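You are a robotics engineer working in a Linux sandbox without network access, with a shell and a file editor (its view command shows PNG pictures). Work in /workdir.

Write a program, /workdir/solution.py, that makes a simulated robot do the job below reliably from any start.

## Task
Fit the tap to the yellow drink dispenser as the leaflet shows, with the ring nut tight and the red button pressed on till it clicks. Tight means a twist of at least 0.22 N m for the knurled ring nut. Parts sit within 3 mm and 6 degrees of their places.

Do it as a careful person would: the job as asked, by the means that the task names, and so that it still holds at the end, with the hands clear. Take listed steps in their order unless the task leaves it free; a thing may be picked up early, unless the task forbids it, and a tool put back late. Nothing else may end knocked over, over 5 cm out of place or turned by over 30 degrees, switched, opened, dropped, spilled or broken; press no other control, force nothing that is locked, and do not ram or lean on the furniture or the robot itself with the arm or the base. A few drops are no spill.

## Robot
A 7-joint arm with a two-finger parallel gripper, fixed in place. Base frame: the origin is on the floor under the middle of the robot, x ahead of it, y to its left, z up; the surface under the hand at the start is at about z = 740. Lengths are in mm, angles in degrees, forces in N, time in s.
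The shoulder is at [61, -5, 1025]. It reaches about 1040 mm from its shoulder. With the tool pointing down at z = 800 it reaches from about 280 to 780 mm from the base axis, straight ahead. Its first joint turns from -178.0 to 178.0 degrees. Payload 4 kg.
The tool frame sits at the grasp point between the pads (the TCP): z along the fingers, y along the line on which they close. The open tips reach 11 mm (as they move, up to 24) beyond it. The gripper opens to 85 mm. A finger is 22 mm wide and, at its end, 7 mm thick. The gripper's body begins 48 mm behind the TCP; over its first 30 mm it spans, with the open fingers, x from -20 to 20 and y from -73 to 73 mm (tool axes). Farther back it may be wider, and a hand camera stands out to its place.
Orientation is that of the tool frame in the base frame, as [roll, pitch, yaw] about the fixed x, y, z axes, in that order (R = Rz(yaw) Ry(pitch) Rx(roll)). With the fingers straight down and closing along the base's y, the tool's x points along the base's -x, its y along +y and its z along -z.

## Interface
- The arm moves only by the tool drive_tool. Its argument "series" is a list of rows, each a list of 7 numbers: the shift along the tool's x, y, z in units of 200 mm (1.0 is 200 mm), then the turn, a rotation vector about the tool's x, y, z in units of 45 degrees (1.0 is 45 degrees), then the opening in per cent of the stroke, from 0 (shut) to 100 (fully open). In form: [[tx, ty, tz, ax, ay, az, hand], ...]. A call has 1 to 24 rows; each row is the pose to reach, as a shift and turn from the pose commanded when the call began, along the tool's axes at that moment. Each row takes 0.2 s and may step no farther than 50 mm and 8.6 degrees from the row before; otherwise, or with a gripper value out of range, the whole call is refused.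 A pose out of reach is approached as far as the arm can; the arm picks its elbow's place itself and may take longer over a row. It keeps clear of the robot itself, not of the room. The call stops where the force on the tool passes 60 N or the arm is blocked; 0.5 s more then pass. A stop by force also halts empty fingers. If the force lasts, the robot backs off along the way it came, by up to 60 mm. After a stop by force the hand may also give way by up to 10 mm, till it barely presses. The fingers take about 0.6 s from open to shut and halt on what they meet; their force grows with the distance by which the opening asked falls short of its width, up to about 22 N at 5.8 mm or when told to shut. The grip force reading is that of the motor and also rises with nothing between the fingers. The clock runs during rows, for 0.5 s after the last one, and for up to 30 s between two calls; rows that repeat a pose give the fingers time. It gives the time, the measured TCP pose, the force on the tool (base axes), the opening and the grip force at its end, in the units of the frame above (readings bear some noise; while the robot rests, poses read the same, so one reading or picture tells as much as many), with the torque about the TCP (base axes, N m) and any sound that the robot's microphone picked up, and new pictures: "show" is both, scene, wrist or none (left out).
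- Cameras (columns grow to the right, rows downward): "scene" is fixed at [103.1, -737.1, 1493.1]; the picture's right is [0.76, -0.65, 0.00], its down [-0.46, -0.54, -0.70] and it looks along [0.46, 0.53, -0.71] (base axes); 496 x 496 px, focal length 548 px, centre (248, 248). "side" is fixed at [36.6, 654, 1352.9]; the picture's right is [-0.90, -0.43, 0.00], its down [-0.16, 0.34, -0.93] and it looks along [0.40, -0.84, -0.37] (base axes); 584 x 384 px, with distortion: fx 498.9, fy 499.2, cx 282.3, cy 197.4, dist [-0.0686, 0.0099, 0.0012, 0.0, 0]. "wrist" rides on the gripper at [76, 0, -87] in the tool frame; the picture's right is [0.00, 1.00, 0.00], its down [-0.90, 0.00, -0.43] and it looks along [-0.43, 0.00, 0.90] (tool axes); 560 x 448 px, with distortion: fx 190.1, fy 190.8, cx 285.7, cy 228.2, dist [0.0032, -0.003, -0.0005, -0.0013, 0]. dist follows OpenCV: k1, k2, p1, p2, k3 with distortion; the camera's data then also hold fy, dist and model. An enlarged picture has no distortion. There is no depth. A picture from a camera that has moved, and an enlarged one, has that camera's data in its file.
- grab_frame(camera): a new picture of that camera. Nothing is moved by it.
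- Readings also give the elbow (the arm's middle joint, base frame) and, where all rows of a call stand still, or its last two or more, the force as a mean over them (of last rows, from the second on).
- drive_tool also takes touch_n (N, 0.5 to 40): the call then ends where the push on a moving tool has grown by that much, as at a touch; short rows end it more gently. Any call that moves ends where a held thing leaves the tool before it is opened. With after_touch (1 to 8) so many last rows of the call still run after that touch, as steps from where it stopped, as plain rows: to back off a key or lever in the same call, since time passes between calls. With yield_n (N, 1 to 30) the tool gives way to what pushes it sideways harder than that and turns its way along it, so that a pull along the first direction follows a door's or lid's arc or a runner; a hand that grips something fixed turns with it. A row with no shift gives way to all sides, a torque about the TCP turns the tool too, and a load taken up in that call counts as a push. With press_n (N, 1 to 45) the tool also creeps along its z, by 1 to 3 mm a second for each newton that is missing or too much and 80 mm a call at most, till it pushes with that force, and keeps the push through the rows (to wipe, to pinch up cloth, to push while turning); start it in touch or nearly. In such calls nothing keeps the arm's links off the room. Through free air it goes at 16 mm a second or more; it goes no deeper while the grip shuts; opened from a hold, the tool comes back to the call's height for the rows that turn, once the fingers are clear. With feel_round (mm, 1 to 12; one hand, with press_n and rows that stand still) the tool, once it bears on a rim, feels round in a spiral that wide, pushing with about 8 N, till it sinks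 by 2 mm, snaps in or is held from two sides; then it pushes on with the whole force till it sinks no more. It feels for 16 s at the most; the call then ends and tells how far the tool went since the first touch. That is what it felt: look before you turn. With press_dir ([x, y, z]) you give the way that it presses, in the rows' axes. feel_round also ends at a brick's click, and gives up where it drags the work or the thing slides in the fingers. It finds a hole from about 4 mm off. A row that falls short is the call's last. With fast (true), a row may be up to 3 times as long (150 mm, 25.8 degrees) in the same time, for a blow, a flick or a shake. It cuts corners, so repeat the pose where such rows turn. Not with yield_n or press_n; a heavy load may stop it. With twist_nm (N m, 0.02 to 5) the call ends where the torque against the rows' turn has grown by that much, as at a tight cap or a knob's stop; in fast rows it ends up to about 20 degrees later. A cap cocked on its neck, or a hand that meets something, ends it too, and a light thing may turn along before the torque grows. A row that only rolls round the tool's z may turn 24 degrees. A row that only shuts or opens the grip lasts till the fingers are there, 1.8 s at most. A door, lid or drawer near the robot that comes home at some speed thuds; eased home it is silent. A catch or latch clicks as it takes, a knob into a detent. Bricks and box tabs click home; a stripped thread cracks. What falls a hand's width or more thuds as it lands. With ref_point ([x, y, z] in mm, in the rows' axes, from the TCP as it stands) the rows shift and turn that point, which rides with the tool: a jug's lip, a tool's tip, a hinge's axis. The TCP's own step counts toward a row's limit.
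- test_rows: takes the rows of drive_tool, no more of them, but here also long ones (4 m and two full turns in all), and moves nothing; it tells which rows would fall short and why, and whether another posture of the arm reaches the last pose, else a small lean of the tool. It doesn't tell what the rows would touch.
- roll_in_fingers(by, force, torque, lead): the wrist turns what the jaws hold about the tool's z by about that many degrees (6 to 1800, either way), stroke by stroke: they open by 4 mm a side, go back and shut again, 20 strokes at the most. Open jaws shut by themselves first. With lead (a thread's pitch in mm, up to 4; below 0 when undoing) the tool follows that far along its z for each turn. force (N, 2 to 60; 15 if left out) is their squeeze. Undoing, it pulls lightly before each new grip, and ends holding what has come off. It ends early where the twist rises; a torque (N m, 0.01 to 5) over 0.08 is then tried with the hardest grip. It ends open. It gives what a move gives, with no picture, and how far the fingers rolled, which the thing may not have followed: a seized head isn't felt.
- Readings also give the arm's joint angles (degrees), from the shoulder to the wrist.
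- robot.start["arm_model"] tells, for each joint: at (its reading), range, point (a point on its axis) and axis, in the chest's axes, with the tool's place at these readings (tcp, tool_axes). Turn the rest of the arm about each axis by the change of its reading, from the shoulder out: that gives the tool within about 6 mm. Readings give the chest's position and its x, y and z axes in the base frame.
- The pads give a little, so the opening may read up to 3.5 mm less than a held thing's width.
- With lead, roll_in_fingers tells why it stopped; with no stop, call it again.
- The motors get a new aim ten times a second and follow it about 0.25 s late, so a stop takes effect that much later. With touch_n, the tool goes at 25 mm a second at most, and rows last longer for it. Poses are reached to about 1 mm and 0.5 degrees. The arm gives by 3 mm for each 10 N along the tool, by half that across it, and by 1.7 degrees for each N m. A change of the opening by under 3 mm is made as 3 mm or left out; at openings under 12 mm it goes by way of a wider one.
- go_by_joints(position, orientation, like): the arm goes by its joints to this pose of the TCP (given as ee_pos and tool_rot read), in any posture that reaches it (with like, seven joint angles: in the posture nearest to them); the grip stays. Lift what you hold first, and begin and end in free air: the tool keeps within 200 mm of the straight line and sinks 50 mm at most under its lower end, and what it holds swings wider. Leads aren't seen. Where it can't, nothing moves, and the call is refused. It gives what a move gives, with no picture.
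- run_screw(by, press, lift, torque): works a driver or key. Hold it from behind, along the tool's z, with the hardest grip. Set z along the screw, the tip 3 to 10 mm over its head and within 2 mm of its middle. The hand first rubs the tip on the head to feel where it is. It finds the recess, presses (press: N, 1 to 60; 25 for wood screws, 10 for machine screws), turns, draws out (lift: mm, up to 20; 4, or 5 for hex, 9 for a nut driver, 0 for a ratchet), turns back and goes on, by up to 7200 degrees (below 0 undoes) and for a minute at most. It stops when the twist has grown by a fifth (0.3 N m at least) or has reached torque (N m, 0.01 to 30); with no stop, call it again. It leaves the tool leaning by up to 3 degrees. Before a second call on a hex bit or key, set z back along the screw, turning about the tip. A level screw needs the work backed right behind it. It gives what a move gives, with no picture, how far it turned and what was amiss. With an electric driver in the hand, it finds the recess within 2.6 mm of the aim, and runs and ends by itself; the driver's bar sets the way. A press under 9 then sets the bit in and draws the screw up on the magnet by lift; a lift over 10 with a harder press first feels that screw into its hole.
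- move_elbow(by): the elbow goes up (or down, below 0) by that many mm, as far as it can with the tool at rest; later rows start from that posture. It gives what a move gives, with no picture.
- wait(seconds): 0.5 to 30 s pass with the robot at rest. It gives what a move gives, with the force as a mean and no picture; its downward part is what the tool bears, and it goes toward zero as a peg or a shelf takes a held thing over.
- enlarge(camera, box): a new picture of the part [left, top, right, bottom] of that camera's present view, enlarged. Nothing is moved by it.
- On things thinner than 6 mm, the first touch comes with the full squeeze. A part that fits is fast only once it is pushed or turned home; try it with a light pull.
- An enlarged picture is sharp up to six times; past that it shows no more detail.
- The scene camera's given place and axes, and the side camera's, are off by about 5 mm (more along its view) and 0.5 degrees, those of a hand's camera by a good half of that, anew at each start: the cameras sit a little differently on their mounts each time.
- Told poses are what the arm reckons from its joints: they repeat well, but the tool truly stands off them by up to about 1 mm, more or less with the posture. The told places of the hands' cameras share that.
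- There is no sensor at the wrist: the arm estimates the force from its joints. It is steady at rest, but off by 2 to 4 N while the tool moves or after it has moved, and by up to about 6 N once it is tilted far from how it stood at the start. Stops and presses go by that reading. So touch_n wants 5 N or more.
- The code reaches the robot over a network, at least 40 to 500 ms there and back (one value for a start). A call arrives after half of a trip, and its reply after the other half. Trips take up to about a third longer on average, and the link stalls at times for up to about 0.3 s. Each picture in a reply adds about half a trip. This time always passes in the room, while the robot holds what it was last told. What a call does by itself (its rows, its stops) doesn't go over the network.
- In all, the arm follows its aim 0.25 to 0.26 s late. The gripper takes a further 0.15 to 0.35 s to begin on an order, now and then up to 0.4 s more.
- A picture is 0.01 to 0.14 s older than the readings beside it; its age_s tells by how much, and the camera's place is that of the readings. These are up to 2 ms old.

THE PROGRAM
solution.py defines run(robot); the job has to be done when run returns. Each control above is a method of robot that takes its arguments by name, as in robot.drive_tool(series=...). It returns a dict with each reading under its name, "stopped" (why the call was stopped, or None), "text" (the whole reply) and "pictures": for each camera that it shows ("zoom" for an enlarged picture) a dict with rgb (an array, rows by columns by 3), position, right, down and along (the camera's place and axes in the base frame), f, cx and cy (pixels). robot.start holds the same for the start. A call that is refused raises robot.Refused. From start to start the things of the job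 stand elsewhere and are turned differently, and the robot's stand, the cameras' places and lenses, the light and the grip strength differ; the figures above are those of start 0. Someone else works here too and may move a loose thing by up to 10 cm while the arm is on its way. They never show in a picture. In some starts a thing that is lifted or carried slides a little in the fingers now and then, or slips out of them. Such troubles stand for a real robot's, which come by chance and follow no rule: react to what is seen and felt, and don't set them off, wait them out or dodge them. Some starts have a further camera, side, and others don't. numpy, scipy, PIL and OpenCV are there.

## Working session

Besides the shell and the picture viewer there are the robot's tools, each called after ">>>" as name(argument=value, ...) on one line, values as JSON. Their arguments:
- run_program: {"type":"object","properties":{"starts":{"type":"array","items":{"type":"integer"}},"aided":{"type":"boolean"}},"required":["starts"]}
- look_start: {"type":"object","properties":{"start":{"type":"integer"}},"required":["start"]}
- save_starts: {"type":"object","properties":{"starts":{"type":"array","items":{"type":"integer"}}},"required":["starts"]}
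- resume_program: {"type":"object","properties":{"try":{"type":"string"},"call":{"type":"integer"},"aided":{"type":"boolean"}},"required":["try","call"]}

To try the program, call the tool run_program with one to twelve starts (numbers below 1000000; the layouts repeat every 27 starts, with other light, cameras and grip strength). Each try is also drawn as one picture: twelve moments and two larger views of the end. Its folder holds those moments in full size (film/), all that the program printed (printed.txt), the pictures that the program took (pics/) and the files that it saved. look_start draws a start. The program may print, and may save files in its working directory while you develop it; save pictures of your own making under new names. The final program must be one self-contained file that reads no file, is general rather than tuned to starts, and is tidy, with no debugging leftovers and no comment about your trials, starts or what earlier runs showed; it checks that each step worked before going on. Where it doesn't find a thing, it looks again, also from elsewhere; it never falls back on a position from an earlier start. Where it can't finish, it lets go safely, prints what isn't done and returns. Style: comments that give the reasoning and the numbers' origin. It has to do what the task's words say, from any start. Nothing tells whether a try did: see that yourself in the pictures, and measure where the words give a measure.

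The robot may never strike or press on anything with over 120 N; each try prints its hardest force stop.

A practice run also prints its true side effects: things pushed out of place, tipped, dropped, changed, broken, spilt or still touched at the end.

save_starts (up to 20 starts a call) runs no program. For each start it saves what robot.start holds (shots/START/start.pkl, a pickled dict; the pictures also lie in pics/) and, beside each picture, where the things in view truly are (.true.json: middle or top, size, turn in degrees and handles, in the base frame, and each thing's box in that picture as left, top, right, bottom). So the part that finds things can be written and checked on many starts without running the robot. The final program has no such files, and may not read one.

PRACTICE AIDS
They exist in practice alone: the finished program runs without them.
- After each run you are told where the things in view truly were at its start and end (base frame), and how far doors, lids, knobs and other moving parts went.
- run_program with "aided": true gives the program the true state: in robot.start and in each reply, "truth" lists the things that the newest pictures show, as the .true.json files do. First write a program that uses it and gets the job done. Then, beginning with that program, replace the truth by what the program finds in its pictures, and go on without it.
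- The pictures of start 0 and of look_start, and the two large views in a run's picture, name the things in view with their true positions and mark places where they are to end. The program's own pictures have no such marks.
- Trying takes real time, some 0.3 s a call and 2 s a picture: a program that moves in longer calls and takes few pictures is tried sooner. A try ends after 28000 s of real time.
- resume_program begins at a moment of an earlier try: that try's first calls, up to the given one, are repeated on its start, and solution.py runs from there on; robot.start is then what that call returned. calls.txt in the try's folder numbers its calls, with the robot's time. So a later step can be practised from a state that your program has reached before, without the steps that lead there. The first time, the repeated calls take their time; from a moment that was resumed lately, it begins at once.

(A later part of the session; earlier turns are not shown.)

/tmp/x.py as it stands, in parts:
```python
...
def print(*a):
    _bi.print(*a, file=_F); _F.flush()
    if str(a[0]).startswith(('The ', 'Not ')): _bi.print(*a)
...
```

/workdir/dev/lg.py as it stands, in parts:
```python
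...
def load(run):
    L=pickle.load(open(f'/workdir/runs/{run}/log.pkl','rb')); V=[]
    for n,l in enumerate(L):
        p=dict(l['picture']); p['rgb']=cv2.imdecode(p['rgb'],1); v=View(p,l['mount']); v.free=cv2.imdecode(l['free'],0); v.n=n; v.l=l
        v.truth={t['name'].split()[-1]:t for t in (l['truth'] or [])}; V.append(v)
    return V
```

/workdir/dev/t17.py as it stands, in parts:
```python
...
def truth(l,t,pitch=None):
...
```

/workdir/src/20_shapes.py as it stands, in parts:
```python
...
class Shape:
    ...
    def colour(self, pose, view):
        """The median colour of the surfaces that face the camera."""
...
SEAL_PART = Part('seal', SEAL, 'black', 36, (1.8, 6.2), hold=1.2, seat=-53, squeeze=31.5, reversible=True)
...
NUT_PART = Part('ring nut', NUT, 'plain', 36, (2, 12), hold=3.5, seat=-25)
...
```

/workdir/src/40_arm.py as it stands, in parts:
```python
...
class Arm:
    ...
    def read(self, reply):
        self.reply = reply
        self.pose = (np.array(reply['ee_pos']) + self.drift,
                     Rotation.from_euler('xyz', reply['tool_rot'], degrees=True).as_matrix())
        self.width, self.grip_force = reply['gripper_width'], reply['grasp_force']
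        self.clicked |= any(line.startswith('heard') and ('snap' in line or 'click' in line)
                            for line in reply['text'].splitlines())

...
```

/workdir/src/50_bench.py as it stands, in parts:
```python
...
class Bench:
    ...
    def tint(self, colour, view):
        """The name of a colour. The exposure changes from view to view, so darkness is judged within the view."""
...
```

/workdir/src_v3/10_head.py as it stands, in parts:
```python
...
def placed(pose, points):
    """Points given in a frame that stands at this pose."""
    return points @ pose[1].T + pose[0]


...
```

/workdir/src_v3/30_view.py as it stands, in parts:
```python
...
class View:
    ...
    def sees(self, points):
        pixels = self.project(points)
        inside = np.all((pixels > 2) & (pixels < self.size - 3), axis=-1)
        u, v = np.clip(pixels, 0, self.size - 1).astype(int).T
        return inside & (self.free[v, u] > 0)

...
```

```bash
cd /workdir && sed -n 80,118p src/50_bench.py
```

```text
    def measure_stub(self, view, within=6):
        """Bring the stub's pose up to date from this view. False if it isn't near where it was."""
        tap = Shape(*self.tap_solids())
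        # The fitted parts help to find the stub, but they have play on it, so the stub alone is measured.
        bare = tap if STEM_PART in self.fitted else Shape(tap.solids[0], hidden_by=tap.solids[1:])
        score, pose = best_of([fit([view], bare, start, (X, Y), blurs=(0.3, 0.13))
                               for _, start in sweep(view, tap, self.stub[1], self.top, self.stub[0], within)])
        if score < 0.4:
            return False
        # The band's edge is square to the ribs and much longer than they are, so it tells the heading best.
        edge = np.array([(BAND[1], y, DECK) for y in np.arange(-46, 47)])
        edge = edge[view.sees(placed(pose, edge))]
        outline, blur = (edge, np.tile(Y, (len(edge), 1))), max(0.7, 0.4 * view.scale(pose[0]))
        turned = max([(pose[0], turn(Z * angle) @ pose[1]) for angle in np.arange(-25, 25, 0.25)],
                     key=lambda p: view.agreement(outline, p, blur, sharp=True))
        self.stub = turned if view.agreement(outline, turned, blur) > 0.4 else pose
        return True

    def on_stub(self, views, part):
        """The pose of a part that all these views show on the stub, home or not, or None."""
        found = []
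        for height in np.arange(part.seat, part.entry + 3, 4):
            shape = Shape(*part.core.solids, hidden_by=[solid.moved(-height) for solid in self.tap_solids()])
            _, pose = fit(views, shape, raised(self.stub, height), (X, Y, Z * 2), blurs=(1.0, 0.5, 0.25))
            if np.linalg.norm((pose[0] - self.stub[0])[:2]) < 2.5 and abs(pose[0][2] - self.top - height) < 3:
                found.append((min(view.agreement(shape.outline(pose, view, 1), pose, 0.25 * view.scale(pose[0]))
                                  for view in views), pose))
        score, pose = best_of(found)
        if score > 0.5:  # 0.65 to 0.9 if it is there, and under 0.4 if not
            return self.aim_nozzle(views[-1], pose) if part is SPOUT_PART else pose
        return None

    def sight(self, view):
        """Where a view shows the bare stub's top, along the camera's own axes, or None."""
        place, axes = self.stub
        # So long as the camera's error isn't known, the stub may seem 10 mm too high or too low.
        starts = [start for off in (-7, 0, 7) for _, start in sweep(view, STUB, axes, self.top + off, place, 14)]
        shifts = free_shifts(view, place)
        score, pose = best_of([fit([view], STUB, start, shifts, blurs=(0.3, 0.13)) for start in starts])
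```

```bash
cd /workdir && sed -n 1,300p src/60_job.py
```

```text
# ---------------------------------------------------------------------------------------------------- the job

class Job:
    HOVER = 55  # the fingertips stay this far over their goal for the last look; the stem stands 48 high at most
    DRAG = 40  # a part that is in a tight spot is drawn this far, which makes room for a finger and to spare
    LEAN = 56  # the hand leans this far at most; its body then passes 20 mm over the table

    def __init__(self, robot):
        self.arm = Arm(robot)
        self.bench = Bench(self.arm)
        self.part = PARTS[0]  # the part whose turn it is
        self.held = None  # its pose in the tool frame, while it is in the fingers
        self.sightings = 0  # how many measurements that pose rests on
        self.last = None  # where it was last known to be
        self.grasps = []  # the grasps that have been tried on it
        self.drags = []  # the tool's poses at the ends of the strokes that were to draw it out of a tight spot
        self.misses = 0  # how often in a row it could not be taken
        self.lost = False  # whether a whole search for it has been in vain
        self.torques = [0.05] * 3  # the readings while the nut runs free; their offset is about this at most
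        self.screwed = 0  # how far the nut has been turned
        self.vacated = []  # places where parts stood, and where one can be stood again

    def get_ready(self):
        for _ in range(5):
            self.bench.find_dispenser()
            if self.bench.touch_stub() and self.bench.calibrate():
                return self.bench.survey()
        raise Trouble('the stub cannot be measured')

    def rise(self, height=None):
        arm = self.arm
        height = height or self.bench.safe
        for _ in range(3):  # a part that drops out halts the move
            if arm.aim[0][2] > height - 1 or arm.shift(Z * (height - arm.aim[0][2])):
                break

    def lower(self, goal, short):
        """Go down gently till something bears the part. True if that is less than short over the goal."""
        for force in (7, 10, 10):  # a ring that rubs on the thread stops the hand early, and so may a false reading
            self.arm.feel(raised(goal, -1.5), force)
            if self.arm.pose[0][2] < goal[0][2] + short:
                return True
            if not self.holds():
                break
        return False

    # Choosing how to hold a part

    def pads_on(self, pose, axes):
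        """The pose of a tool with these axes that gets most of its pads on the part, or None if that is too little."""
        part, up = self.part, pose[1][:, 2]
        facing = -axes[:, 2] @ up
        height = np.mean(part.band) + facing * np.ptp(part.band) / 2
        point = pose[0] + up * height  # on the part's axis; it has to come well between the pads
        across = np.arange(-9, 9.1, 0.5)  # its distances from the middle of the pads, which are 22 mm wide

        def room(normal, clear):
            """How far the fingertips may pass that point before a corner is lower than it by clear."""
            return (clear - 11 * abs(axes[:, 0] @ normal) - across * (axes[:, 0] @ normal)) / -(axes[:, 2] @ normal)

        # They stay 1.2 mm over what the part rests on, and over what will be under it on the dispenser.
        depth = np.minimum(12, room(Z, point[2] - part.foot(pose) - 1.2 - (part.width / 2 + 13.5) * abs(axes[2, 1])))
        if facing > 0.9:
            depth = np.minimum(depth, room(up, height - part.hold))
        merit = 1 / (1 / np.maximum(depth, 0.01) + 1 / (11 - np.abs(across)))
        k = np.argmax(merit)
        return (point - axes @ (across[k], 0, tip(part.width) - depth[k]), axes) if merit[k] > 1.4 else None

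    def gap(self, pose, opening, points, floor):
        """How far the hand stays from these points, and its body, by 8 mm more, from the height floor."""
        body = np.vstack([corners(box) for box in hand_boxes(opening)[4:]])
        return min(box_gap(pose, hand_boxes(opening), points), placed(pose, body)[:, 2].min() - floor - 8)

    def neighbours(self, pose, board=()):
        """Points on what the hand may meet round a part at this pose."""
        points = np.vstack([self.bench.obstacles(but=self.part), *board])
        near = np.linalg.norm((points - pose[0])[:, :2], axis=1) < 330  # the leaning wrist reaches this far
        return points[near & (points[:, 2] > self.part.foot(pose) + 2)]

    def ranked_grasps(self, pose, points, pitches, present=None):
        """Grasps across the part's axis, pitched about the line on which the fingers close; the best comes first."""
        arm, part, options = self.arm, self.part, []

        def like(grasp, other, degrees):
            return np.linalg.norm(other[0] - grasp[0]) < 20 and np.linalg.norm(turn_from(other[1], grasp[1])) < degrees

        for spin in np.arange(0, 360, 7.5):
            # The spout is taken across its nozzle; beyond 24 degrees from that a pad would meet it.
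            askew = abs(wrap(2 * spin)) / 2 if part is SPOUT_PART else 0
            for pitch in pitches if askew < 24 else ():
                axes = pose[1] @ pointing_down(spin) @ turn(Y * pitch)
                lean, roll = between(axes[:, 2], -Z), abs(between(axes[:, 1], Z) - 90)
                grasp = self.pads_on(pose, axes) if lean <= self.LEAN and roll < 25 else None
                if not grasp or not arm.comes_down_to(grasp, self.bench.safe):
                    continue
                gap = self.gap(grasp, part.width + 12, points, part.foot(pose))
                # Costs are in degrees of lean, now or when the part is upright.
                cost = max(lean, min(abs(pitch), 60)) + roll + askew / 4 - 3 * min(gap, 10)
                # The leaflet stands beyond the parts, so the camera is best kept to one side.
                cost += abs(abs(arm.polar(grasp)[3]) - 90) / 30
                # The present grasp is kept if it is nearly as good, and one that came to nothing is avoided.
                cost += 15 * sum(like(grasp, other, 20) for other in self.grasps)
                cost -= 6 * bool(present and like(grasp, present, 4.5))
                if gap > 0.5:
                    options.append((cost, grasp))
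        return [grasp for _, grasp in sorted(options, key=lambda option: option[0])]

    def choose_grasp(self, pose, board=(), present=None):
        """The grasp that keeps best clear of the neighbours, or None. If the part can't be fitted from any, it is
        one from which it can be stood up, or else laid down where there is more room."""
        points = self.neighbours(pose, board)
        for grasp in self.ranked_grasps(pose, points, range(-25, 26, 5), present):
            # With a margin, since it will sit a little differently in the fingers.
            if all(self.placement(joined(inverse(grasp), (pose[0], pose[1] @ turn(Z * off)))) for off in (-5, 5)):
                return grasp
        grasps = self.ranked_grasps(pose, points, range(-180, 180, 5), present)
        for tilt in self.rests():
            for grasp in grasps:
                if self.parkings(joined(inverse(grasp), pose), tilt):
                    return grasp
        return None

    def rests(self):
        """The tilts at which the part can be set down, the most useful first."""
        return (0, 180, 90) if self.part.reversible else (0, 90, 180)

    def parkings(self, held, tilt):
        """The tool's poses that set the part, held in this way, on a free place at this tilt; the best comes first."""
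        arm, part, options = self.arm, self.part, []
        pitch = heading([-held[1][2, 2], held[1][0, 2]])
        lean = min(wrap(pitch + tilt), wrap(pitch - tilt), key=abs)
        for place in self.vacated if abs(lean) <= self.LEAN + 5 else ():
            points = self.neighbours((place, np.eye(3)))
            radius = np.abs(part.shape.points[:, :2]).max()
            room = np.linalg.norm((points - place)[:, :2], axis=1).min(initial=99) - radius
            for twist in range(-150, 151, 15):
                axes = pointing_down(heading(place - arm.shoulder) + twist) @ turn(Y * lean)
                pose = joined((np.zeros(3), axes), held)
                tips = corners(hand_boxes(part.width)[0]) @ axes[2]  # they may come down before the part does
                goal = place - np.array([*part.middle(pose)[:2], min(part.foot(pose), tips.min())]), axes
                if arm.comes_down_to(goal, self.bench.safe):
                    gap = min(room, self.gap(goal, part.width + 12, points, place[2]))
                    # Round the base the hand has most freedom to lean, for this move and for the next.
                    if gap > 2:
                        options.append((min(gap, 20) - abs(abs(twist) - 90) / 6 - arm.polar(goal)[1] / 20, goal))
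        return [goal for _, goal in sorted(options, key=lambda option: -option[0])]

    def choose_parking(self, held):
        """The tool's pose that sets the part down, or None. On its side it is laid so that it can be stood up next."""
        def can_stand_up(pose):
            # Of that quarter turn only 35 degrees can be a lean to the camera's side, or it would meet the table.
            return any(self.parkings(joined(inverse(grasp), pose), 0)
                       for grasp in self.ranked_grasps(pose, self.neighbours(pose), (-55, -35, 35, 55)))

        for tilt in self.rests():
            goals = self.parkings(held, tilt)
            if goals:
                return next((goal for goal in goals if tilt != 90 or can_stand_up(joined(goal, held))), goals[0])
        return None

    def choose_drag(self, pose, board=()):
        """The two ends of a stroke by the shut fingertips on the part's top that makes most room round it, or None."""
        arm, part, options = self.arm, self.part, []
        points, middle = self.neighbours(pose, board), part.middle(pose)
        top = np.array([*middle[:2], placed(pose, part.core.points)[:, 2].max()])
        # A spout on edge can't be taken across its nozzle. Drawn along its axis, by the rim 12 mm ahead, it tips over.
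        on_edge, ways = part is SPOUT_PART and abs(pose[1][2, 2]) < 0.3, []
        for angle in range(0, 360, 15):
            frame = middle, turn(Z * angle)
            skin = placed(inverse(frame), placed(pose, part.shape.points))
            box = np.array([skin.min(0), skin.max(0)])
            if box_gap(frame, [(box[0] * [0, 1, 1], box[1] + X * self.DRAG)], points) > -2:  # it may only brush things
                # The places where parts stood are away from the table's edge.
                astray = min(np.linalg.norm(middle + level(angle) * self.DRAG - place) for place in self.vacated)
                merit = min(box_gap(frame, [box + X * self.DRAG], points), 25) - astray / 10
                ways.append((merit + 100 * on_edge * abs(level(angle) @ pose[1][:, 2]), level(angle)))
        for twist, lean in product(range(-150, 151, 15), range(-48, 49, 12)):
            axes = pointing_down(heading(top - arm.shoulder) + twist) @ turn(Y * lean)
            start = top - axes @ (-11 * np.sign(lean), 0, tip(0)), axes  # leaning, the tips touch with their lower edge
            gap = self.gap(start, 0, points, part.foot(pose))
            for merit, way in ways if gap > 0 and arm.comes_down_to(start, self.bench.safe) else ():
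                ends = [(start[0] + way * distance, axes) for distance in (12 * on_edge, self.DRAG)]
                if arm.suits(ends[1]) and self.gap(ends[1], 0, points, part.foot(pose)) > 0:
                    # A stroke to where an earlier one went is made differently, since that one came to nothing.
                    repeats = sum(1 + (np.linalg.norm(turn_from(other, axes)) < 25)
                                  for place, other in self.drags if np.linalg.norm(place - ends[1][0]) < 20)
                    cost = abs(lean) / 6 + abs(abs(twist) - 90) / 60 + 6 * repeats
                    options.append((merit + min(gap, 8) - cost, ends))
        return best_of(options)[1]

    def placement(self, held, near=None):
        """The tool's pose that seats the part, held in this way, or None. Its twist is nearest to near, or else
        such that the part hangs over the dispenser while the hand stands off, and has not far to fall."""
        arm, part, (top, axes) = self.arm, self.part, self.bench.stub
        if between(held[1][:, 2], -Z) > 30:
            return None
        near = wrap(heading(axes[:, 0]) - heading(top - arm.shoulder)) if near is None else near
        ribs = np.vstack([placed((top, axes), box_skin(box)) for box in RIBS])
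        # Only the spout has a way round.
        poses = [joined((top + Z * part.seat, turn(Z * spin) @ axes), inverse(held))
                 for spin in ([0] if part is SPOUT_PART else range(0, 360, 10))]
        for pose in sorted(poses, key=lambda p: abs(arm.polar(p)[3] - near)):
            if (arm.suits(pose) and arm.suits(raised(pose, part.entry - part.seat + 5))
                    and box_gap(pose, hand_boxes(part.width + 8), ribs) > 1):
                return pose
        return None

    # Taking a part and setting it down

    def hover(self, goal, opening):
        """Bring the hand over a pose. False if it meets something."""
        arm, safe = self.arm, self.bench.safe
        goal = raised(goal, self.HOVER)
        arm.opening = opening
        if np.linalg.norm(goal[0] - arm.aim[0]) > 12 or np.linalg.norm(turn_from(goal[1], arm.aim[1])) > 8:
            if not arm.travel(raised(goal, max(safe - goal[0][2], 0)), safe):
                return False
        return not arm.feel(goal, force=9, step=8) or not arm.feel(goal, force=9, step=4)

    def pick(self):
        """Find the loose part and take it. False if that has to be tried again."""
        bench, part = self.bench, self.part
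        if not bench.search(part, self.last):
            if self.lost:
                raise Trouble(f'the {part.name} is not to be seen')
            self.lost, self.last = True, bench.stub[0]  # it may have been overlooked on the stub
            return False
        pose = bench.loose[part]
        self.last, self.misses = part.middle(pose), self.misses + 1
        if not self.vacated or (pose[1][2, 2] > 0.999 and not bench.on_deck(pose[0])):
            self.vacated.append(np.array([*self.last[:2], part.foot(pose)]))
        grasp = self.choose_grasp(pose) if self.misses < 4 else None
        for _ in range(3):
            if not grasp:
                return self.drag(pose)
            if not self.hover(grasp, part.width + 12):
                self.grasps.append(grasp)
                self.rise()
                bench.find_dispenser()
                return False
            # Things may have been moved while the hand was on its way: look round, then closely at the part.
            around = bench.look_down(self.last, 260)
            bench.take_stock(around, self.last, but=part)
            pose = bench.follow(bench.look_down(placed(pose, part.shape.middle), 100), part)
            if not pose:
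                del bench.loose[part]
                self.grasps.append(grasp)
                if self.misses > 2:
                    bench.leads.append(self.last)
                    self.misses = 0
                return False
            bench.loose[part], before = pose, grasp
            board = bench.board_points(around, self.last)
            grasp = self.choose_grasp(pose, [board], before) or self.choose_grasp(pose, present=before)
            if grasp and np.linalg.norm(turn_from(before[1], grasp[1])) < 8:
                return self.take(pose, grasp)
        return False

    def drag(self, pose):
        """Draw a part that the fingers can't get round to where there is more room. It has to be found again then."""
        arm, bench, part = self.arm, self.bench, self.part
        view = bench.look_over(self.last, span=260)
        bench.take_stock(view, self.last, but=part)
        ends = self.choose_drag(pose, [bench.board_points(view, self.last)]) or self.choose_drag(pose)
        if not ends:
            raise Trouble(f'the hand cannot get at the {part.name}')
        self.drags.append(ends[1])
        if self.hover(ends[0], 0):
            # Leaning fingertips may dip into a ring's hole without a touch, and hook it. On its top, the pads take
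            # a better hold than the table does; 2 mm more press it with about 6 N.
            height = np.ptp(placed(pose, part.core.points)[:, 2])
            if arm.feel(raised(ends[0], 2.5 - height)):
                arm.shift(Z * -2)
            arm.feel(raised(ends[1], arm.aim[0][2] - ends[1][0][2]), force=15)
            self.last = self.last + (arm.pose[0] - ends[0][0]) * [1, 1, 0]
            arm.shift(Z * 15, step=8)
        self.misses = 0
        del bench.loose[part]
        return False

    def take(self, pose, grasp):
        """Go down from over a grasp, grip the part and lift it. False if it isn't properly in the fingers then."""
        arm, part = self.arm, self.part
        self.grasps.append(grasp)
        tips = placed(grasp, corners(hand_boxes(part.width)[0]))[:, 2].min()
        arm.settle(raised(grasp, placed(pose, part.shape.points)[:, 2].max() - tips + 2))
        for _ in range(2):
            if not arm.feel(grasp) or arm.pose[0][2] < grasp[0][2] + 2:
                break
        else:
            return False
        for _ in range(6):  # rubber that gives can make the fingers halt early
            arm.grip(part.squeeze)
            if not arm.reply['stopped']:
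                break
        if not self.gripping() or abs(arm.width - part.width) > 5:
            arm.grip(part.width + 12)
            return False
        self.held = joined(inverse(arm.pose), pose)
        self.held[0][1] -= part.middle(self.held)[1]  # the fingers centre it
```

```bash
cd /workdir && sed -n 300,600p src/60_job.py
```

```text
        self.held[0][1] -= part.middle(self.held)[1]  # the fingers centre it
        self.misses = 0
        self.sightings = 3  # the known height of what it stood on makes this worth several pictures
        self.bench.loose.pop(part, None)
        arm.shift(Z * 18, step=8)  # straight out of the holder, if it stands in that
        self.rise(arm.aim[0][2] + 35)
        return self.inspect()

    def gripping(self):
        """Empty fingers either shut fully or, if asked for the seal's opening, press on nothing."""
        return self.arm.width > 4 and self.arm.grip_force > 0.8

    def holds(self):
        """Whether the part is still in the fingers. They are given time to shut if it has just left them."""
        if self.held:
            self.arm.grip(self.part.squeeze)
            if not self.gripping():
                self.held, self.last = None, self.arm.pose[0]
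                self.bench.upset.add(self.part)
        return bool(self.held)

    def inspect(self):
        """Measure how the part sits in the fingers. False if it isn't to be seen there."""
        arm, part = self.arm, self.part
        if not self.gripping():
            return False
        view = arm.look(placed(joined(arm.pose, self.held), part.shape.middle), 110 if part is SPOUT_PART else 90)
        place, axes = known = joined(arm.pose, self.held)
        across = arm.pose[1][:, 1]
        # Rubber is flattened between the pads, which themselves give by 1.1 mm.
        squash = np.eye(3) - np.outer(across, across) * max(1 - (arm.width + 1.1) / part.width, 0) * (part.squeeze > 0)
        # The pads let it slide along them and pitch between them; a spout can also roll like a wheel.
        turns = [across * 4] + [axes[:, 2] * 2] * (part is SPOUT_PART)
        gripped, found = Z * np.mean(part.band), []
        for pitches, within in (((0, 7, -7), 8), ((0, 15, -15, 30, -30), 15)):
            for pitch in pitches if best_of(found)[0] < 0.6 else ():
                pitched = squash @ turn(across * pitch) @ axes
                near = placed(known, gripped) - pitched @ gripped
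                for _, start in sweep(view, part.core, pitched, near[2], near, within):
                    start = self.bench.aim_nozzle(view, start) if part is SPOUT_PART else start
                    score, pose = fit([view], part.shape, start, free_shifts(view, start[0]), turns)
                    # Other circles, its own or the stub's, fit fairly well too, so a large change has to fit better.
                    shift = np.linalg.norm(placed(pose, gripped) - placed(known, gripped))
                    found.append((score - 0.008 * shift - 0.004 * between(pose[1][:, 2], axes[:, 2]), pose))
        score, pose = best_of(found)
        if score < 0.36:
            return False
        pose = pose[0], np.linalg.solve(squash, pose[1])
        # One picture gives the distance only to 1 or 2 mm and the pitch to 2 degrees. So long as the part
        # shows no sign of having slid, these are averaged with what was known.
        before, now = part.middle(known), part.middle(pose)
        ray, turned = unit(now - view.eye), turn_from(axes, pose[1])
        slid = np.linalg.norm(np.cross(now - before, ray)) > 1.2 or np.linalg.norm(turned) > 4
        self.sightings = 1 if slid else self.sightings + 1
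        axes = turn(turned / self.sightings) @ axes
        middle = now - ray * ((now - before) @ ray) * (1 - 1 / self.sightings)
        self.held = joined(inverse(arm.pose), (middle - axes @ part.core.middle, axes))
        return True

    def let_go(self):
        """Open the fingers and draw them up, off the part."""
        self.arm.grip(self.part.width + 8)
        self.held, self.last = None, self.arm.pose[0]
        self.arm.shift(Z * 40, step=12)

    def set_down(self):
        """Put the held part on a free place, upright if the hand can lean that far, to take it better."""
        arm, bench, part = self.arm, self.bench, self.part
        goal = self.choose_parking(self.held)
        if not goal:
            raise Trouble(f'there is no room to set the {part.name} down')
        arm.travel(raised(goal, bench.safe - goal[0][2]), bench.safe)
        if not self.holds():
            return
        arm.feel(raised(goal, 8), force=9, step=8)
        if self.holds():
            self.lower(goal, 2)
        if self.holds():
            bench.loose[part] = joined(arm.pose, self.held)
            bench.upset.add(part)
            self.let_go()

    # Fitting a part

    def place(self):
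        """Bring the held part down on the stub till it rests. False if it is lost or won't go on."""
        arm, bench, part = self.arm, self.bench, self.part
        lift, twist = part.entry - part.seat + 6, None

        def goal():
            return self.inspect() and self.placement(self.held, twist)

        seat = self.placement(self.held)
        for _ in range(4):
            if not seat:
                break
            twist = arm.polar(seat)[3]
            # Stand off, so that the part doesn't hide the stub. It is carried no higher than needed.
            aside = seat[0] + Z * (lift + 6) - 62 * unit(seat[1][:, 0] * [1, 1, 0]), seat[1]
            arrived = arm.travel(aside, aside[0][2] + 4)
            seat = goal()
            if not seat or not arrived:
                continue
            view = arm.look(bench.stub[0] - Z * 20, 130, [placed(joined(arm.pose, self.held), part.shape.points)])
            if not bench.measure_stub(view):
                self.rise()
                bench.find_dispenser()
                seat = self.placement(self.held)
                continue
            seat = self.placement(self.held, twist)
            if seat:
                arm.settle(raised(seat, lift))
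                seat = goal()
            if seat:
                arm.settle(raised(seat, lift - 3))
                arm.clicked = False
                # The nut stops where its thread begins, 4 mm up, and the button 1 mm up.
                rests = self.lower(seat, 6.5 if part is NUT_PART else 3)
                if not self.holds():
                    break
                if rests:
                    return True
                arm.move(raised(seat, lift), step=10)
                seat = self.placement(self.held)
        return False

    def on_stub(self):
        """The part's pose if it is on the stub, home or not, or else None.

        It has play there, which one view would take for height, so there is one from above and one aslant."""
        arm, bench, part = self.arm, self.bench, self.part
        twist = np.clip(arm.polar(arm.aim)[3], -140, 140)
        for twist in (twist, twist - np.copysign(100, twist)):
            over = bench.stub[0] + Z * 55, pointing_down(heading(bench.stub[0] - arm.shoulder) + twist)
            arm.travel(over, over[0][2])
            arm.grip(70)
            views = [arm.look(bench.stub[0] - Z * 20, 130)]
            arm.shift(-70 * arm.aim[1][:, 0])
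            views.append(arm.look(bench.stub[0] - Z * 20, 130))
            bench.fitted[part] = part.seat
            seen = bench.measure_stub(views[1])
            del bench.fitted[part]
            if not (seen or bench.measure_stub(views[1])):
                bench.find_dispenser()
                continue
            pose = bench.on_stub(views, part)
            if pose:
                return pose
        return None

    def within(self, pose, height):
        """Whether a part on the stub is less than this over its seat, and, if it is the spout, between the ribs."""
        return (bool(pose) and pose[0][2] < self.bench.top + self.part.seat + height
                and between(pose[1][:, 0], self.bench.stub[1][:, 0]) < 12)

    def tighten(self):
        """Screw the nut down. True once it has taken well over 0.22 N m."""
        arm, bench = self.arm, self.bench
        azimuth = heading(bench.stub[0] - arm.shoulder)
        wound = pointing_down(azimuth + 145)
        arm.opening = 48
        arm.travel((bench.stub[0] + Z * 35, wound), bench.top + 50)
        # The fingertips go to the nut's lower half, 8 mm over the spout's nozzle.
        if arm.feel((bench.stub[0] + Z * 3.5, wound), force=9):
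            return False
        for _ in range(7):  # it runs free for about three turns, and a stroke is 290 degrees
            if not arm.move((bench.stub[0] + Z * 3.5, wound)):
                return False
            if not bench.measure_stub(arm.look(bench.stub[0] - Z * 20, 130), within=4):
                return False
            arm.settle((bench.stub[0] + Z * 3.5, wound))
            arm.grip(0)
            if abs(arm.width - 35) > 3:
                arm.grip(48)
                return False
            if self.stroke(azimuth):
                return True
        return False

    def stroke(self, azimuth):
        """Turn the gripped nut as far as the wrist goes, and let go. True if it became tight on the way."""
        arm = self.arm
        # The dispenser turns along on the table at 0.25 N m; pressed down by 10 N it bears about 0.4.
        pressed = self.bench.stub[0] - Z * 2.5
        arm.move((pressed, pointing_down(azimuth + 145)))
        # The torque shows in its reading and in the hand's lag, 1.7 degrees for each N m. Each scatters by
        # 0.08 N m and has an offset that drifts, so their mean is compared with what it was lately.
        rises, twist, tight = [0], 145, False
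        while twist > -145 and not tight:
            # From free to tight takes about 20 degrees, and what is turned beyond that turns the dispenser. So the
            # steps get shorter near the end of the thread's three turns, and short at any sign of a rise.
            rising = len(rises) == 1 or rises[-1] > 0.12 or sum(rises[-4:]) / 4 > 0.09
            step = 4 if rising else 16 if self.screwed < 1000 else 8
            twist, self.screwed = twist - step, self.screwed + step
            axes = pointing_down(azimuth + twist)
            if not arm.move((pressed, axes)):
                break
            torque = (arm.reply['ft_torque'][2] + turn_from(axes, arm.pose[1])[2] / 1.7) / 2
            rises.append(torque - np.median(self.torques[-24:]))
            if not rising or self.screwed < 1000:
                self.torques.append(torque)
            # A weak grip climbs over the knurls, which are 30 degrees apart. The torque then peaks at 0.3 or more,
            # and the nut keeps that peak, while the mean stays lower.
            tight = any(sum(rises[-steps:]) / steps > least for steps, least in ((3, 0.3), (6, 0.23), (10, 0.16)))
        if tight:  # one more short step, as a margin for the scatter
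            arm.move((pressed, pointing_down(azimuth + twist - 4)))
        arm.move((pressed + Z * 5, arm.pose[1]))
        arm.grip(48)
        return tight

    def press_button(self):
        """Press on the button with the shut fingertips, harder each time, till it has clicked."""
        arm, bench = self.arm, self.bench
        top = bench.stub[0] + Z * (BUTTON_PART.seat + 23 + tip(0))
        over = top + Z * 8, arm.aim[1]
        arm.move(raised(over, 14))
        arm.grip(0)
        for force in (15, 22, 32):
            arm.settle(over)
            arm.feel(raised(over, -12 - force), force=force, step=1.5)  # the arm gives 0.8 mm for each newton
            arm.move(over, step=10)
            if arm.clicked:
                break
        return arm.clicked

    def drive_home(self):
        """Tighten the nut or press the button that rests on the stub. True if that worked and it is at its seat."""
        self.bench.fitted[self.part] = self.part.seat + 2
        done = self.tighten() if self.part is NUT_PART else self.press_button()
        del self.bench.fitted[self.part]
        return done and self.within(self.on_stub(), 3)

    def retake(self, pose):
        """Take a part that sits wrongly on the stub off it again."""
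        grasp = self.choose_grasp(pose)
        return bool(grasp) and self.hover(grasp, self.part.width + 12) and self.take(pose, grasp)

    def fit_part(self, part):
        """Whatever befalls the part, look where it is and take the next step from there."""
        bench = self.bench
        self.part, self.grasps, self.drags, self.misses, self.lost = part, [], [], 0, False
        self.arm.clicked, bench.leads = False, []
        self.last = self.vacated[-1] if self.vacated else bench.stub[0] + Z * FLOOR
        drives = 0
        for _ in range(24):  # turning a part over takes three or four of these steps
            near = part not in bench.loose and np.linalg.norm(self.last - bench.stub[0]) < 150
            pose = self.on_stub() if near else None
            # The nut looks the same either way up, but upside down it slides past the thread instead of resting on it.
            if part is NUT_PART and not drives and self.within(pose, 2):
                pose = part.turned_over(pose)
            if part in (NUT_PART, BUTTON_PART) and self.within(pose, 7):
                home, drives = self.drive_home(), drives + 1
            else:
                home = self.within(pose, 5)  # heights are measured to 2 mm; a part that is caught is 9 or more too high
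                if not home and (self.retake(pose) if pose else self.pick()) and self.place():
                    self.let_go()
                elif self.holds():
                    self.set_down()
            if home:
                bench.fitted[part] = part.seat
                return
            if drives == 3:
                break
        raise Trouble(f'the {part.name} will not go on')

    def withdraw(self):
        """Leave nothing in the fingers, and take the hand clear."""
        try:
            if self.holds():
                self.set_down()
        finally:
            self.rise(self.bench.safe + 40)


def run(robot):
    job = Job(robot)
    try:
        job.get_ready()
        for part in PARTS:
            job.fit_part(part)
        print('The tap is fitted.')
    except Exception as trouble:  # whatever went wrong, the hand still has to let go safely
        left = ', '.join(part.name for part in PARTS if part not in job.bench.fitted)
        print(f'Not finished: {trouble}. Still to be fitted: {left}.')
    try:
        job.withdraw()
    except (Trouble, robot.Refused) as trouble:
        print(f'The hand could not be cleared: {trouble}.')
```

```bash
cd /workdir && cat dev/debug.py dev/lg.py dev/t30.py dev/walltest.py; cat tools/build.sh; ls dev runs | head -150
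```

```text
# ---- development wrapper (not part of the final program)
import pickle as _pk, time as _time, traceback as _tb
from PIL import Image as _Im
np.set_printoptions(suppress=True, precision=2, linewidth=200)
import builtins as _bi
_F = open('trace.txt', 'w')
def print(*a):
    _bi.print(*a, file=_F); _F.flush()
    if str(a[0]).startswith(('The ', 'Not ')): _bi.print(*a)
_STORY = []; _TINT = []; _LOG = []; _ERR = []; _SHEET = []
def _name(shape):
    for n in ('SEAL', 'SPOUT', 'NUT', 'STEM', 'BUTTON', 'HOLDER'):
        if shape.solids[0] is globals()[n].solids[0]: return n.lower()
    return 'stub'
def _draw(view, shape, pose, text):
    s = view.scale(pose[0]); k = 3.2 / s
    c = view.project(pose[0] + pose[1] @ (shape.middle if _name(shape) != 'stub' else -Z * 15))
    M = np.array([[k, 0, 128 - k * c[0]], [0, k, 128 - k * c[1]]])
    im = cv2.warpAffine(view.rgb.astype(np.uint8), M, (256, 256), flags=cv2.INTER_CUBIC)
    P, _ = shape.outline(pose, view, 3.0)
    for u in np.round(view.project(placed(pose, P)) @ M[:, :2].T + M[:, 2]).astype(int):
        if 0 <= u[0] < 256 and 0 <= u[1] < 256: im[u[1], u[0]] = (0, 255, 0)
    cv2.putText(im, text, (2, 12), 0, .42, (255, 255, 0), 1)
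    _SHEET.append(im)
_fit = fit
def fit(views, shape, pose, *a, **k):
    s, p = _fit(views, shape, pose, *a, **k)
    v = views[0]
    if _QUIET[0] <= 0:
        _draw(v, shape, p, '%d %s %.2f z%.1f' % (getattr(v, 'n', -1), _name(shape), s, p[0][2]))
        print('    fit', getattr(v, 'n', -1), _name(shape), '%.2f' % s, p[0], 'tilt %.1f' % between(p[1][:, 2], Z), 'yaw %.1f' % heading(p[1][:, 0]))
    return s, p
_QUIET = [0]
_look = Arm.look
def _look2(self, point, span, blockers=()):
    v = _look(self, point, span, blockers); v.n = len(_LOG)
    _LOG.append(dict(picture=self.robot.last_zoom, mount=self.mount.copy(), free=cv2.imencode('.png', v.free)[1], pose=self.pose, width=self.width, point=np.array(point), truth=self.robot.last_truth, bench=(_JOB[0].bench.stub, _JOB[0].bench.top, _JOB[0].bench.white), part=_JOB[0].part.name))
    return v
Arm.look = _look2
_DROPS = list(globals().get('_DROPS', [])); _JOB = []
class _Robot:
    def mischief(s, f, k):
        job = _JOB[0]; rows = np.array(k['series'])
        if not job.held or job.part.name not in _DROPS: s.due = None; return f(**k)
        if s.due is None: s.due = s.t + s.rng.uniform(*globals().get('_WHEN', (3, 10)))
        n = int((s.due - s.t) / 0.2)
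        if n >= len(rows) or not rows[:, :6].any(): return f(**k)
        n = max(n, 1); _DROPS.remove(job.part.name); s.due = None
        rows = np.vstack([rows[:n], rows[n - 1:n], rows[n - 1:n]]); rows[n:, 6] = (job.part.width + 7) / 0.85
        r = dict(f(**dict(k, series=rows.tolist()))); r['stopped'] = 'dropped'
        s.r.drive_tool(series=[[0] * 6 + [job.arm.opening / 0.85]] * 8); r['gripper_width'] = job.arm.opening; r['grasp_force'] = 0.1
        T = [t for c in ('scene', 'wrist') for t in s.r.grab_frame(camera=c).get('truth', []) if t['name'].split()[-1] == job.part.name.split()[-1]]
        _STORY.append('DROP(z%.0f %s)' % (r['ee_pos'][2], T and '%s t%s' % ([int(c) for c in T[0]['centre']], T[0]['tilt']))); print('  DROP', _STORY[-1])
        return r
    def __init__(s, r): s.r = r; s.start = r.start; s.Refused = r.Refused; s.calls = 0; s.last_truth = None; s.t = 0; s.due = None; s.rng = np.random.default_rng(int(abs(r.start['pictures']['scene']['position'][0]) * 1000))
    def __getattr__(s, n):
        f = getattr(s.r, n)
        def g(**k):
            r = s.mischief(f, k) if n == 'drive_tool' and _DROPS else f(**k); s.calls += 1; s.t = r.get('t', s.t)
            if n == 'enlarge':
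                z = dict(r['pictures']['zoom']); z['rgb'] = cv2.imencode('.jpg', z['rgb'], [1, 97])[1]; s.last_zoom = z; s.last_truth = r.get('truth')
            elif 'ee_pos' in r:
                extra = [l[:110] for l in r['text'].split('\n') if l.split(':')[0] not in ('t', 'ee_pos', 'tool_rot', 'wrist_force', 'ft_torque', 'gripper_width', 'grasp_force', 'joint angles', 'elbow', 'chest position', 'chest axes', 'mean force') and not l.startswith('joints allow')]
                print('      #%d' % s.calls, n[:5], len(k.get('series', [])), r['t'], r['ee_pos'], r['tool_rot'], 'F', r['wrist_force'], 'Tz', r['ft_torque'][2], 'w', r['gripper_width'], r['grasp_force'], 'j7', r['joint angles'][6], *extra)
            return r
        return g
def _trace(cls, *names):
    for n in names:
        def wrap_(f, n=n):
            def g(self, *a, **k):
                print('  >', n, *[x.name for x in a if isinstance(x, Part)], self.part.name if isinstance(self, Job) else '', '#%d' % self.arm.robot.calls)
                q = n in ('calibrate', 'touch_stub'); _QUIET[0] += q
                try: r = f(self, *a, **k)
                finally: _QUIET[0] -= q
                if n in ('find_dispenser', 'calibrate', 'measure_stub'): print('  <', n, r, self.stub[0], '%.1f' % heading(self.stub[1][:, 0]), self.arm.mount if n == 'calibrate' else '')
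                elif n == 'inspect': print('  <', n, r, *([self.held[0], 'axis', self.held[1][:, 2].round(3), 'x', self.held[1][:, 0], 'n', self.sightings] if r else []))
                elif n == 'survey': print('  <', {p.name: q[0].round(1).tolist() for p, q in self.loose.items()})
                elif n in ('confirm', 'search'): print('  <', n, r, *([self.loose[a[0]][0], 'axis', self.loose[a[0]][1][:, 2]] if a[0] in self.loose else []))
                elif n == 'choose_grasp' and r: print('  <', n, r[0], 'polar', self.arm.polar(r)[3:], 'pitch %.0f' % between(r[1][:, 2], -a[0][1][:, 2]))
                elif n == 'on_stub' and r: print('  <', n, r[0] - self.bench.stub[0] - Z * self.part.seat, '%.1f' % between(r[1][:, 0], self.bench.stub[1][:, 0]))
                elif n == 'choose_drag' and r: print('  <', n, r[0][0], r[1][0], self.arm.polar(r[0])[3:])
                else: print('  <', n, r)
                if isinstance(self, Job) and n in ('pick', 'drag', 'place', 'set_down', 'on_stub', 'drive_home', 'retake'): _STORY.append(n + ('' if r or n == 'set_down' else '!'))
                if n == 'fit_part': _STORY.append('|')
                return r
            return g
        if hasattr(cls, n): setattr(cls, n, wrap_(getattr(cls, n)))
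_trace(Bench, 'find_dispenser', 'touch_stub', 'calibrate', 'measure_stub', 'survey', 'confirm', 'search')
if 'Job' in globals(): _trace(Job, *[n for n in vars(Job) if not n.startswith('_') and callable(vars(Job)[n]) and n not in ('placement', 'pads_on', 'gap', 'ranked_grasps', 'rests', 'parkings', 'choose_parking', 'neighbours', 'lower', 'holds', 'let_go', 'gripping', 'within', 'rise')])
_tint = Bench.tint
def _tint2(self, colour, view):
    t = _tint(self, colour, view); _TINT.append((view.n, t, (colour / self.white).round())); return t; print('    tint', view.n, t, (colour / self.white).round(), np.median(view.rgb[..., 1][view.free > 0])); return t
Bench.tint = _tint2
_init = Job.__init__
def _init2(self, robot): _JOB.append(self); _init(self, robot)
Job.__init__ = _init2
_LAST = [[]]; _best = best_of
def best_of(found):
    _LAST[0] = found; return _best(found)
_spot = Bench.spot
def _spot2(self, views, part, *a, **k):
    _QUIET[0] += 1
    try: r = _spot(self, views, part, *a, **k)
    finally: _QUIET[0] -= 1
    sc = [(s, p) for s, p in sorted(_LAST[0], key=lambda f: -f[0]) if p]
    if sc: print('    spot', [v.n for v in views], part.name, *['%.2f@%.0f%s' % (s, between(p[1][:, 2], Z), part.middle(p).round().astype(int)) for s, p in sc[:3]])
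    if sc and len(views) > 1:
        for v in views: _draw(v, part.shape, sc[0][1], '%d %s %.2f' % (v.n, part.name, sc[0][0]))
    return r
Bench.spot = _spot2
_run = run
def run(robot):
    t = _time.time(); r = _Robot(robot)
    try: _run(r)
    except Exception as e: print(_tb.format_exc()); _ERR.append(repr(e))
    _pk.dump(_LOG, open('log.pkl', 'wb'))
    for i in range(0, len(_SHEET), 42):
        ims = _SHEET[i:i + 42]
        ims += [ims[0] * 0] * (-len(ims) % 7)
        _Im.fromarray(np.vstack([np.hstack(ims[j:j + 7]) for j in range(0, len(ims), 7)])).save('fits%d.jpg' % (i // 42), quality=90)
    _bi.print(' '.join(_STORY).replace('pick place on_stub |', 'ok').replace('pick place on_stub on_stub drive_home |', 'ok'))
    _bi.print(*_ERR, 'END real %.0f s, %d calls, %d looks' % (_time.time() - t, r.calls, len(_LOG)))
import pickle,time,sys,glob
from PIL import Image
for f in sorted(glob.glob('/workdir/src/*.py')): exec(open(f).read())
exec(open('/workdir/dev/t1.py').read().split("if __name__")[0].split("linewidth=200)")[1])
np.set_printoptions(suppress=True,precision=2,linewidth=200)
def load(run):
    L=pickle.load(open(f'/workdir/runs/{run}/log.pkl','rb')); V=[]
    for n,l in enumerate(L):
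        p=dict(l['picture']); p['rgb']=cv2.imdecode(p['rgb'],1); v=View(p,l['mount']); v.free=cv2.imdecode(l['free'],0); v.n=n; v.l=l
        v.truth={t['name'].split()[-1]:t for t in (l['truth'] or [])}; V.append(v)
    return V
import pickle,sys,cv2,numpy as np
from PIL import Image
def sheet(items,name):
    ims=[]
    for run,k in items:
        L=pickle.load(open(f'runs/{run}/log.pkl','rb'))
        im=cv2.imdecode(L[k]['picture']['rgb'],1); fr=cv2.imdecode(L[k]['free'],0)
        e=cv2.Canny(fr*255,50,100)>0; im[e]=(255,0,255)
        im=cv2.resize(im,(420,336)); cv2.putText(im,f'{run[-3:]} {k}',(4,14),0,.5,(255,255,0),1); ims.append(im)
    ims+=[ims[0]*0]*(-len(ims)%4)
    Image.fromarray(np.vstack([np.hstack(ims[i:i+4]) for i in range(0,len(ims),4)])).save(name)
if __name__=='__main__':
    sheet([('041_start147',k) for k in (27,28,29,30,42,43,44,45)],'pics/w1.png')

_place0 = Job.place; _walled = set(); _rng = np.random.default_rng()
def _place1(self):
    if self.part in _walled: return _place0(self)
    _walled.add(self.part)
    arm, b = self.arm, self.bench
    for _ in range(100):
        side = _rng.integers(3); d = _rng.uniform(20, 32)
        p = (52 + d, _rng.uniform(-70, 70)) if side == 0 else (_rng.uniform(-70, 50), (72 + d) * (-1) ** side)
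        at = placed(b.stub, np.array([*p, DECK + 25]))
        axes = pointing_down(heading(at - arm.shoulder) + _rng.uniform(-120, 120))
        goal = at - joined((np.zeros(3), axes), self.held)[0], axes
        if arm.comes_down_to(goal, b.safe) and self.gap(goal, 70, b.obstacles(self.part), 700) > 3 and arm.polar(goal)[1] < 600: break
    else: return _place0(self)
    arm.travel(goal, b.safe); arm.grip(self.part.width + 14); arm.grip(self.part.squeeze); self.holds()
    T = [t for c in ('scene', 'wrist') for t in arm.robot.r.grab_frame(camera=c).get('truth', []) if t['name'].split()[-1] == self.part.name.split()[-1]]
    _STORY.append('WALL(%s)' % (T and '%s t%s' % ([int(c) for c in placed(inverse(b.stub), np.array(T[0]['centre']))], T[0]['tilt']))); print('  DROP', _STORY[-1])
    return False
Job.place = _place1
cd /workdir; cat src/*.py "$@" > solution.py; python -m py_compile solution.py && wc -l solution.py
dev:
base0.py
base1.py
calset.pkl
debug.py
dragtest.py
e1.py
e10.py
e11.py
e12.py
e2.py
e3.py
e4.py
e5.py
e6.py
e7.py
e8.py
e9.py
edgetest.py
fliptest.py
lg.py
m1.py
m2.py
m3.py
m4.py
m5.py
meas.py
restart.py
resume.py
stemset.pkl
stemset.py
t1.py
t10.py
t11.py
t12.py
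t13.py
t14.py
t15.py
t16.py
t17.py
t18.py
t19.py
t2.py
t20.py
t20b.py
t20c.py
t21.py
t22.py
t23.py
t24.py
t25.py
t26.py
t27.py
t28.py
t29.py
t3.py
t30.py
t31.py
t32.py
t4.py
t5.py
t6.py
t7.py
t8.py
t9.py
truth.py
walltest.py

runs:
001_start0
003_start0
004_start0
005_start0
006_start0
007_start0
008_start0
009_start0
010_start0
011_start0
012_start0
013_start0
013_start6
014_start0
015_start0
016_start0
016_start1
016_start4
016_start6
017_start0
017_start1
017_start4
017_start6
018_start4
019_start0
019_start10
019_start11
019_start12
019_start13
019_start2
019_start3
019_start5
019_start7
019_start8
019_start9
020_start5
021_start5
022_start27
022_start28
022_start29
022_start30
022_start31
022_start32
022_start33
022_start34
023_start27
023_start28
023_start35
024_start27
024_start34
024_start39
025_start36
025_start37
025_start38
025_start40
026_start29
026_start36
026_start37
026_start38
027_start28
027_start41
028_start28
029_start30
029_start31
030_start54
030_start57
031_start55
031_start59
032_start56
032_start58
032_start60
032_start61
032_start62
032_start63
032_start64
032_start65
032_start66
032_start67
032_start68
032_start84
033_start60
```

```bash
cd /workdir && ls runs | tail -60 | tr '\n' ' '; cat dev/t31.py dev/t32.py; cat dev/t1.py | head -60; nproc
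```

```text
029_start31 030_start54 030_start57 031_start55 031_start59 032_start56 032_start58 032_start60 032_start61 032_start62 032_start63 032_start64 032_start65 032_start66 032_start67 032_start68 032_start84 033_start60 033_start81 033_start82 033_start83 033_start85 033_start86 034_start108 034_start109 034_start110 034_start87 034_start88 034_start89 034_start90 034_start91 034_start92 034_start93 034_start94 034_start95 035_start111 035_start112 035_start113 035_start114 035_start115 035_start116 035_start117 035_start118 036_start119 036_start120 036_start121 036_start122 037_start121 038_start121 039_start121 040_start121 041_start135 041_start136 041_start137 041_start138 041_start141 041_start143 041_start147 041_start148 042_start0 exec(open('/workdir/dev/lg.py').read())
ims=[]
for p,pose in pickle.load(open('runs/042_start0/hand.pkl','rb')):
    v=View(p); k=1.7; im=cv2.resize(np.clip(v.rgb*1.6,0,255).astype(np.uint8),None,fx=k,fy=k,interpolation=cv2.INTER_CUBIC)
    a=np.linspace(0,2*np.pi,120)
    for r,z,c in ((38,-100,(0,255,0)),(38,-140,(0,255,0)),(46,-68,(255,0,0)),(46,-160,(255,255,0))):
        for u in v.project(placed(pose,np.c_[r*np.cos(a),r*np.sin(a),z+0*a]))*k: cv2.circle(im,tuple(u.astype(int)),1,c,-1)
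    for b in hand_boxes(0)[[0,2,4]]:
        for u in v.project(placed(pose,corners(b)))*k: cv2.circle(im,tuple(u.astype(int)),2,(0,255,255),-1)
    ims.append(im)
Image.fromarray(np.hstack(ims)).save('pics/hand.png')
exec(open('/workdir/dev/lg.py').read())
for p,pose in pickle.load(open('runs/042_start0/hand.pkl','rb')):
    v=View(p); print(pose[0],pose[1][:,0],v.project(placed(pose,np.array([[0,0,-87.],[76,0,-87],[0,0,24]])))*1.7, v.size, v.scale(pose[0])*1.7)
import pickle,time
from PIL import Image
for f in ('10_head','20_shapes','30_view'): exec(open(f'/workdir/src/{f}.py').read())
np.set_printoptions(suppress=True,precision=2,linewidth=200)
def draw(view,shape,pose,k=2,gap=1.5):
    im=cv2.resize(view.rgb.astype(np.uint8),None,fx=k,fy=k,interpolation=cv2.INTER_CUBIC)
    P,T=shape.outline(pose,view,gap)
    for u in (view.project(P@pose[1].T+pose[0])+.5)*k-.5: cv2.circle(im,(int(round(u[0])),int(round(u[1]))),1,(0,255,0),-1)
    return im
def crop(im,c,h):
    im=np.pad(im,((h,h),(h,h),(0,0))); c=np.clip(c,0,np.array(im.shape[1::-1])-2*h-1).astype(int)
    return im[c[1]:c[1]+2*h,c[0]:c[0]+2*h]
def sheet(ims,cols,out):
    ims=list(ims)
    while len(ims)%cols: ims.append(ims[0]*0)
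    Image.fromarray(np.vstack([np.hstack(ims[i:i+cols]) for i in range(0,len(ims),cols)])).save(out)
if __name__=='__main__':
    L=pickle.load(open('runs/003_start0/log.pkl','rb'))
    mount=pickle.load(open('/tmp/x.pkl','rb'))[4:]
    ims=[]
    for l in L:
        n=l['name'].split('_')[0]
        sh,z={'stub':(STUB,940),'seal':(SEAL,748),'spout':(SPOUT,748),'button':(BUTTON,748),'nut':(NUT,740),'stem':(STEM,740)}[n]
        v=View(l['zoom'],mount); t=time.time()
        ax=turn(Z*-90)
        c=sweep(v,sh,ax,z); t1=time.time()
        s,pose=fit([v],sh,(c[0][1],ax),free_shifts(v,c[0][1]),[Z*2] if n=='spout' else [])
        print(l['name'],[round(a,2) for a,b in c[:3]],c[0][1],'fit',round(s,2),pose[0],round(heading(pose[1][:,0]),1),sh.colour(pose,v),'%.2f %.2f'%(t1-t,time.time()-t1))
        if l['name'] in ('stub_4','seal_0','spout_0','button_0','nut_0','stem_0'): ims.append(crop(draw(v,sh,pose),2*v.project(pose[0]+pose[1]@sh.middle),320))
    sheet(ims,3,'/tmp/a.png')
2
```

```bash
cd /workdir && cat > dev/t33.py <<'EOF'
exec(open('/workdir/dev/lg.py').read())
import os
rows=[]
for run in sorted(os.listdir('runs')):
    if run[:3] not in ('033','034','035','041'): continue
    try: V=load(run)
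    except Exception as e: print(run,e); continue
    for v in V:
        stub,top,white=v.l['bench']
        if not np.any(v.l['mount']): continue
        for name,part in (('seal',SEAL_PART),('nut',NUT_PART)):
            t=v.truth.get(name)
            if not t: continue
            c=np.array(t['centre'],float)
            tilt=t.get('tilt',0)
            if (tilt>3 and tilt<177) or c[2]>900 or (c[2]>760 and np.linalg.norm(c[:2]-stub[0][:2])<20): continue
            if np.linalg.norm(v.l['pose'][0]-c)<50: continue
            pose=(c-part.core.middle,np.eye(3))
            if v.sees(placed(pose,part.core.points)).mean()<0.8: continue
            col=part.core.colour(pose,v)/white
            G=v.rgb[...,1][v.free>0]
            rows.append((name,run,v.n,col[1],*np.percentile(G,(50,65,80,90)),col[0]/col[2],c[2]))
pickle.dump(rows,open('/tmp/tint.pkl','wb'))
for name in ('seal','nut'):
    R=[r for r in rows if r[0]==name]; A=np.array([r[3:] for r in R])
    print(name,len(R))
    for k,p in enumerate((50,65,80,90)):
        print('  p',p,np.percentile(A[:,0]/A[:,1+k],(0,1,5,50,95,99,100)))
    print('  abs',np.percentile(A[:,0],(0,1,5,50,95,99,100)))
    o=np.argsort(A[:,0]/A[:,3])
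    for i in (o[-8:] if name=='seal' else o[:8]): print('   ',R[i][1:3],A[i])
EOF
python dev/t33.py
```

```text
seal 361
  p 50 [0.17 0.27 0.33 0.45 1.48 1.86 1.91]
  p 65 [0.15 0.24 0.3  0.43 1.18 1.68 1.74]
  p 80 [0.14 0.22 0.27 0.41 1.01 1.32 1.42]
  p 90 [0.13 0.2  0.24 0.39 0.97 1.08 1.11]
  abs [ 13.   23.6  28.   47.  160.  205.2 225. ]
    ('041_start147', 99) [208.   111.   122.   160.   197.     0.98 744.  ]
    ('041_start147', 59) [201.   108.   116.   153.   189.     0.98 744.  ]
    ('041_start147', 24) [198.5  104.   117.   151.   189.     0.99 744.  ]
    ('041_start141', 24) [181.   110.   119.   137.   166.     1.08 744.  ]
    ('041_start147', 25) [197.   106.   113.   149.   184.     0.98 744.  ]
    ('041_start148', 34) [225.   129.   136.   169.   203.     1.06 744.  ]
    ('041_start143', 27) [163.5  91.  101.  120.  154.    1.1 744. ]
    ('041_start138', 30) [187. 105. 112. 132. 172.   1. 744.]
nut 333
  p 50 [0.75 0.88 1.27 1.93 2.17 3.04 3.4 ]
  p 65 [0.62 0.79 1.15 1.82 2.07 2.13 2.3 ]
  p 80 [0.5  0.69 1.02 1.72 1.98 2.01 2.09]
  p 90 [0.45 0.6  0.91 1.6  1.85 1.95 2.03]
  abs [ 72.    96.56 130.8  194.   255.   256.   256.  ]
    ('034_start91', 30) [ 72.    94.   117.   145.   161.     1.01 747.  ]
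    ('035_start114', 45) [ 94.   125.   139.   167.   194.     0.99 747.  ]
    ('041_start137', 71) [ 82.    95.   118.   138.   149.     1.01 747.  ]
    ('041_start138', 77) [117.  117.  148.  170.  179.    2.4 747. ]
    ('041_start138', 78) [129.   149.   164.   183.   191.     1.15 747.  ]
    ('041_start141', 23) [ 92.   102.   108.   129.   161.     1.01 747.  ]
    ('041_start138', 80) [139.   141.   161.   194.   200.     2.92 747.  ]
    ('041_start138', 84) [133.   133.   145.   173.   187.     2.79 747.  ]
```

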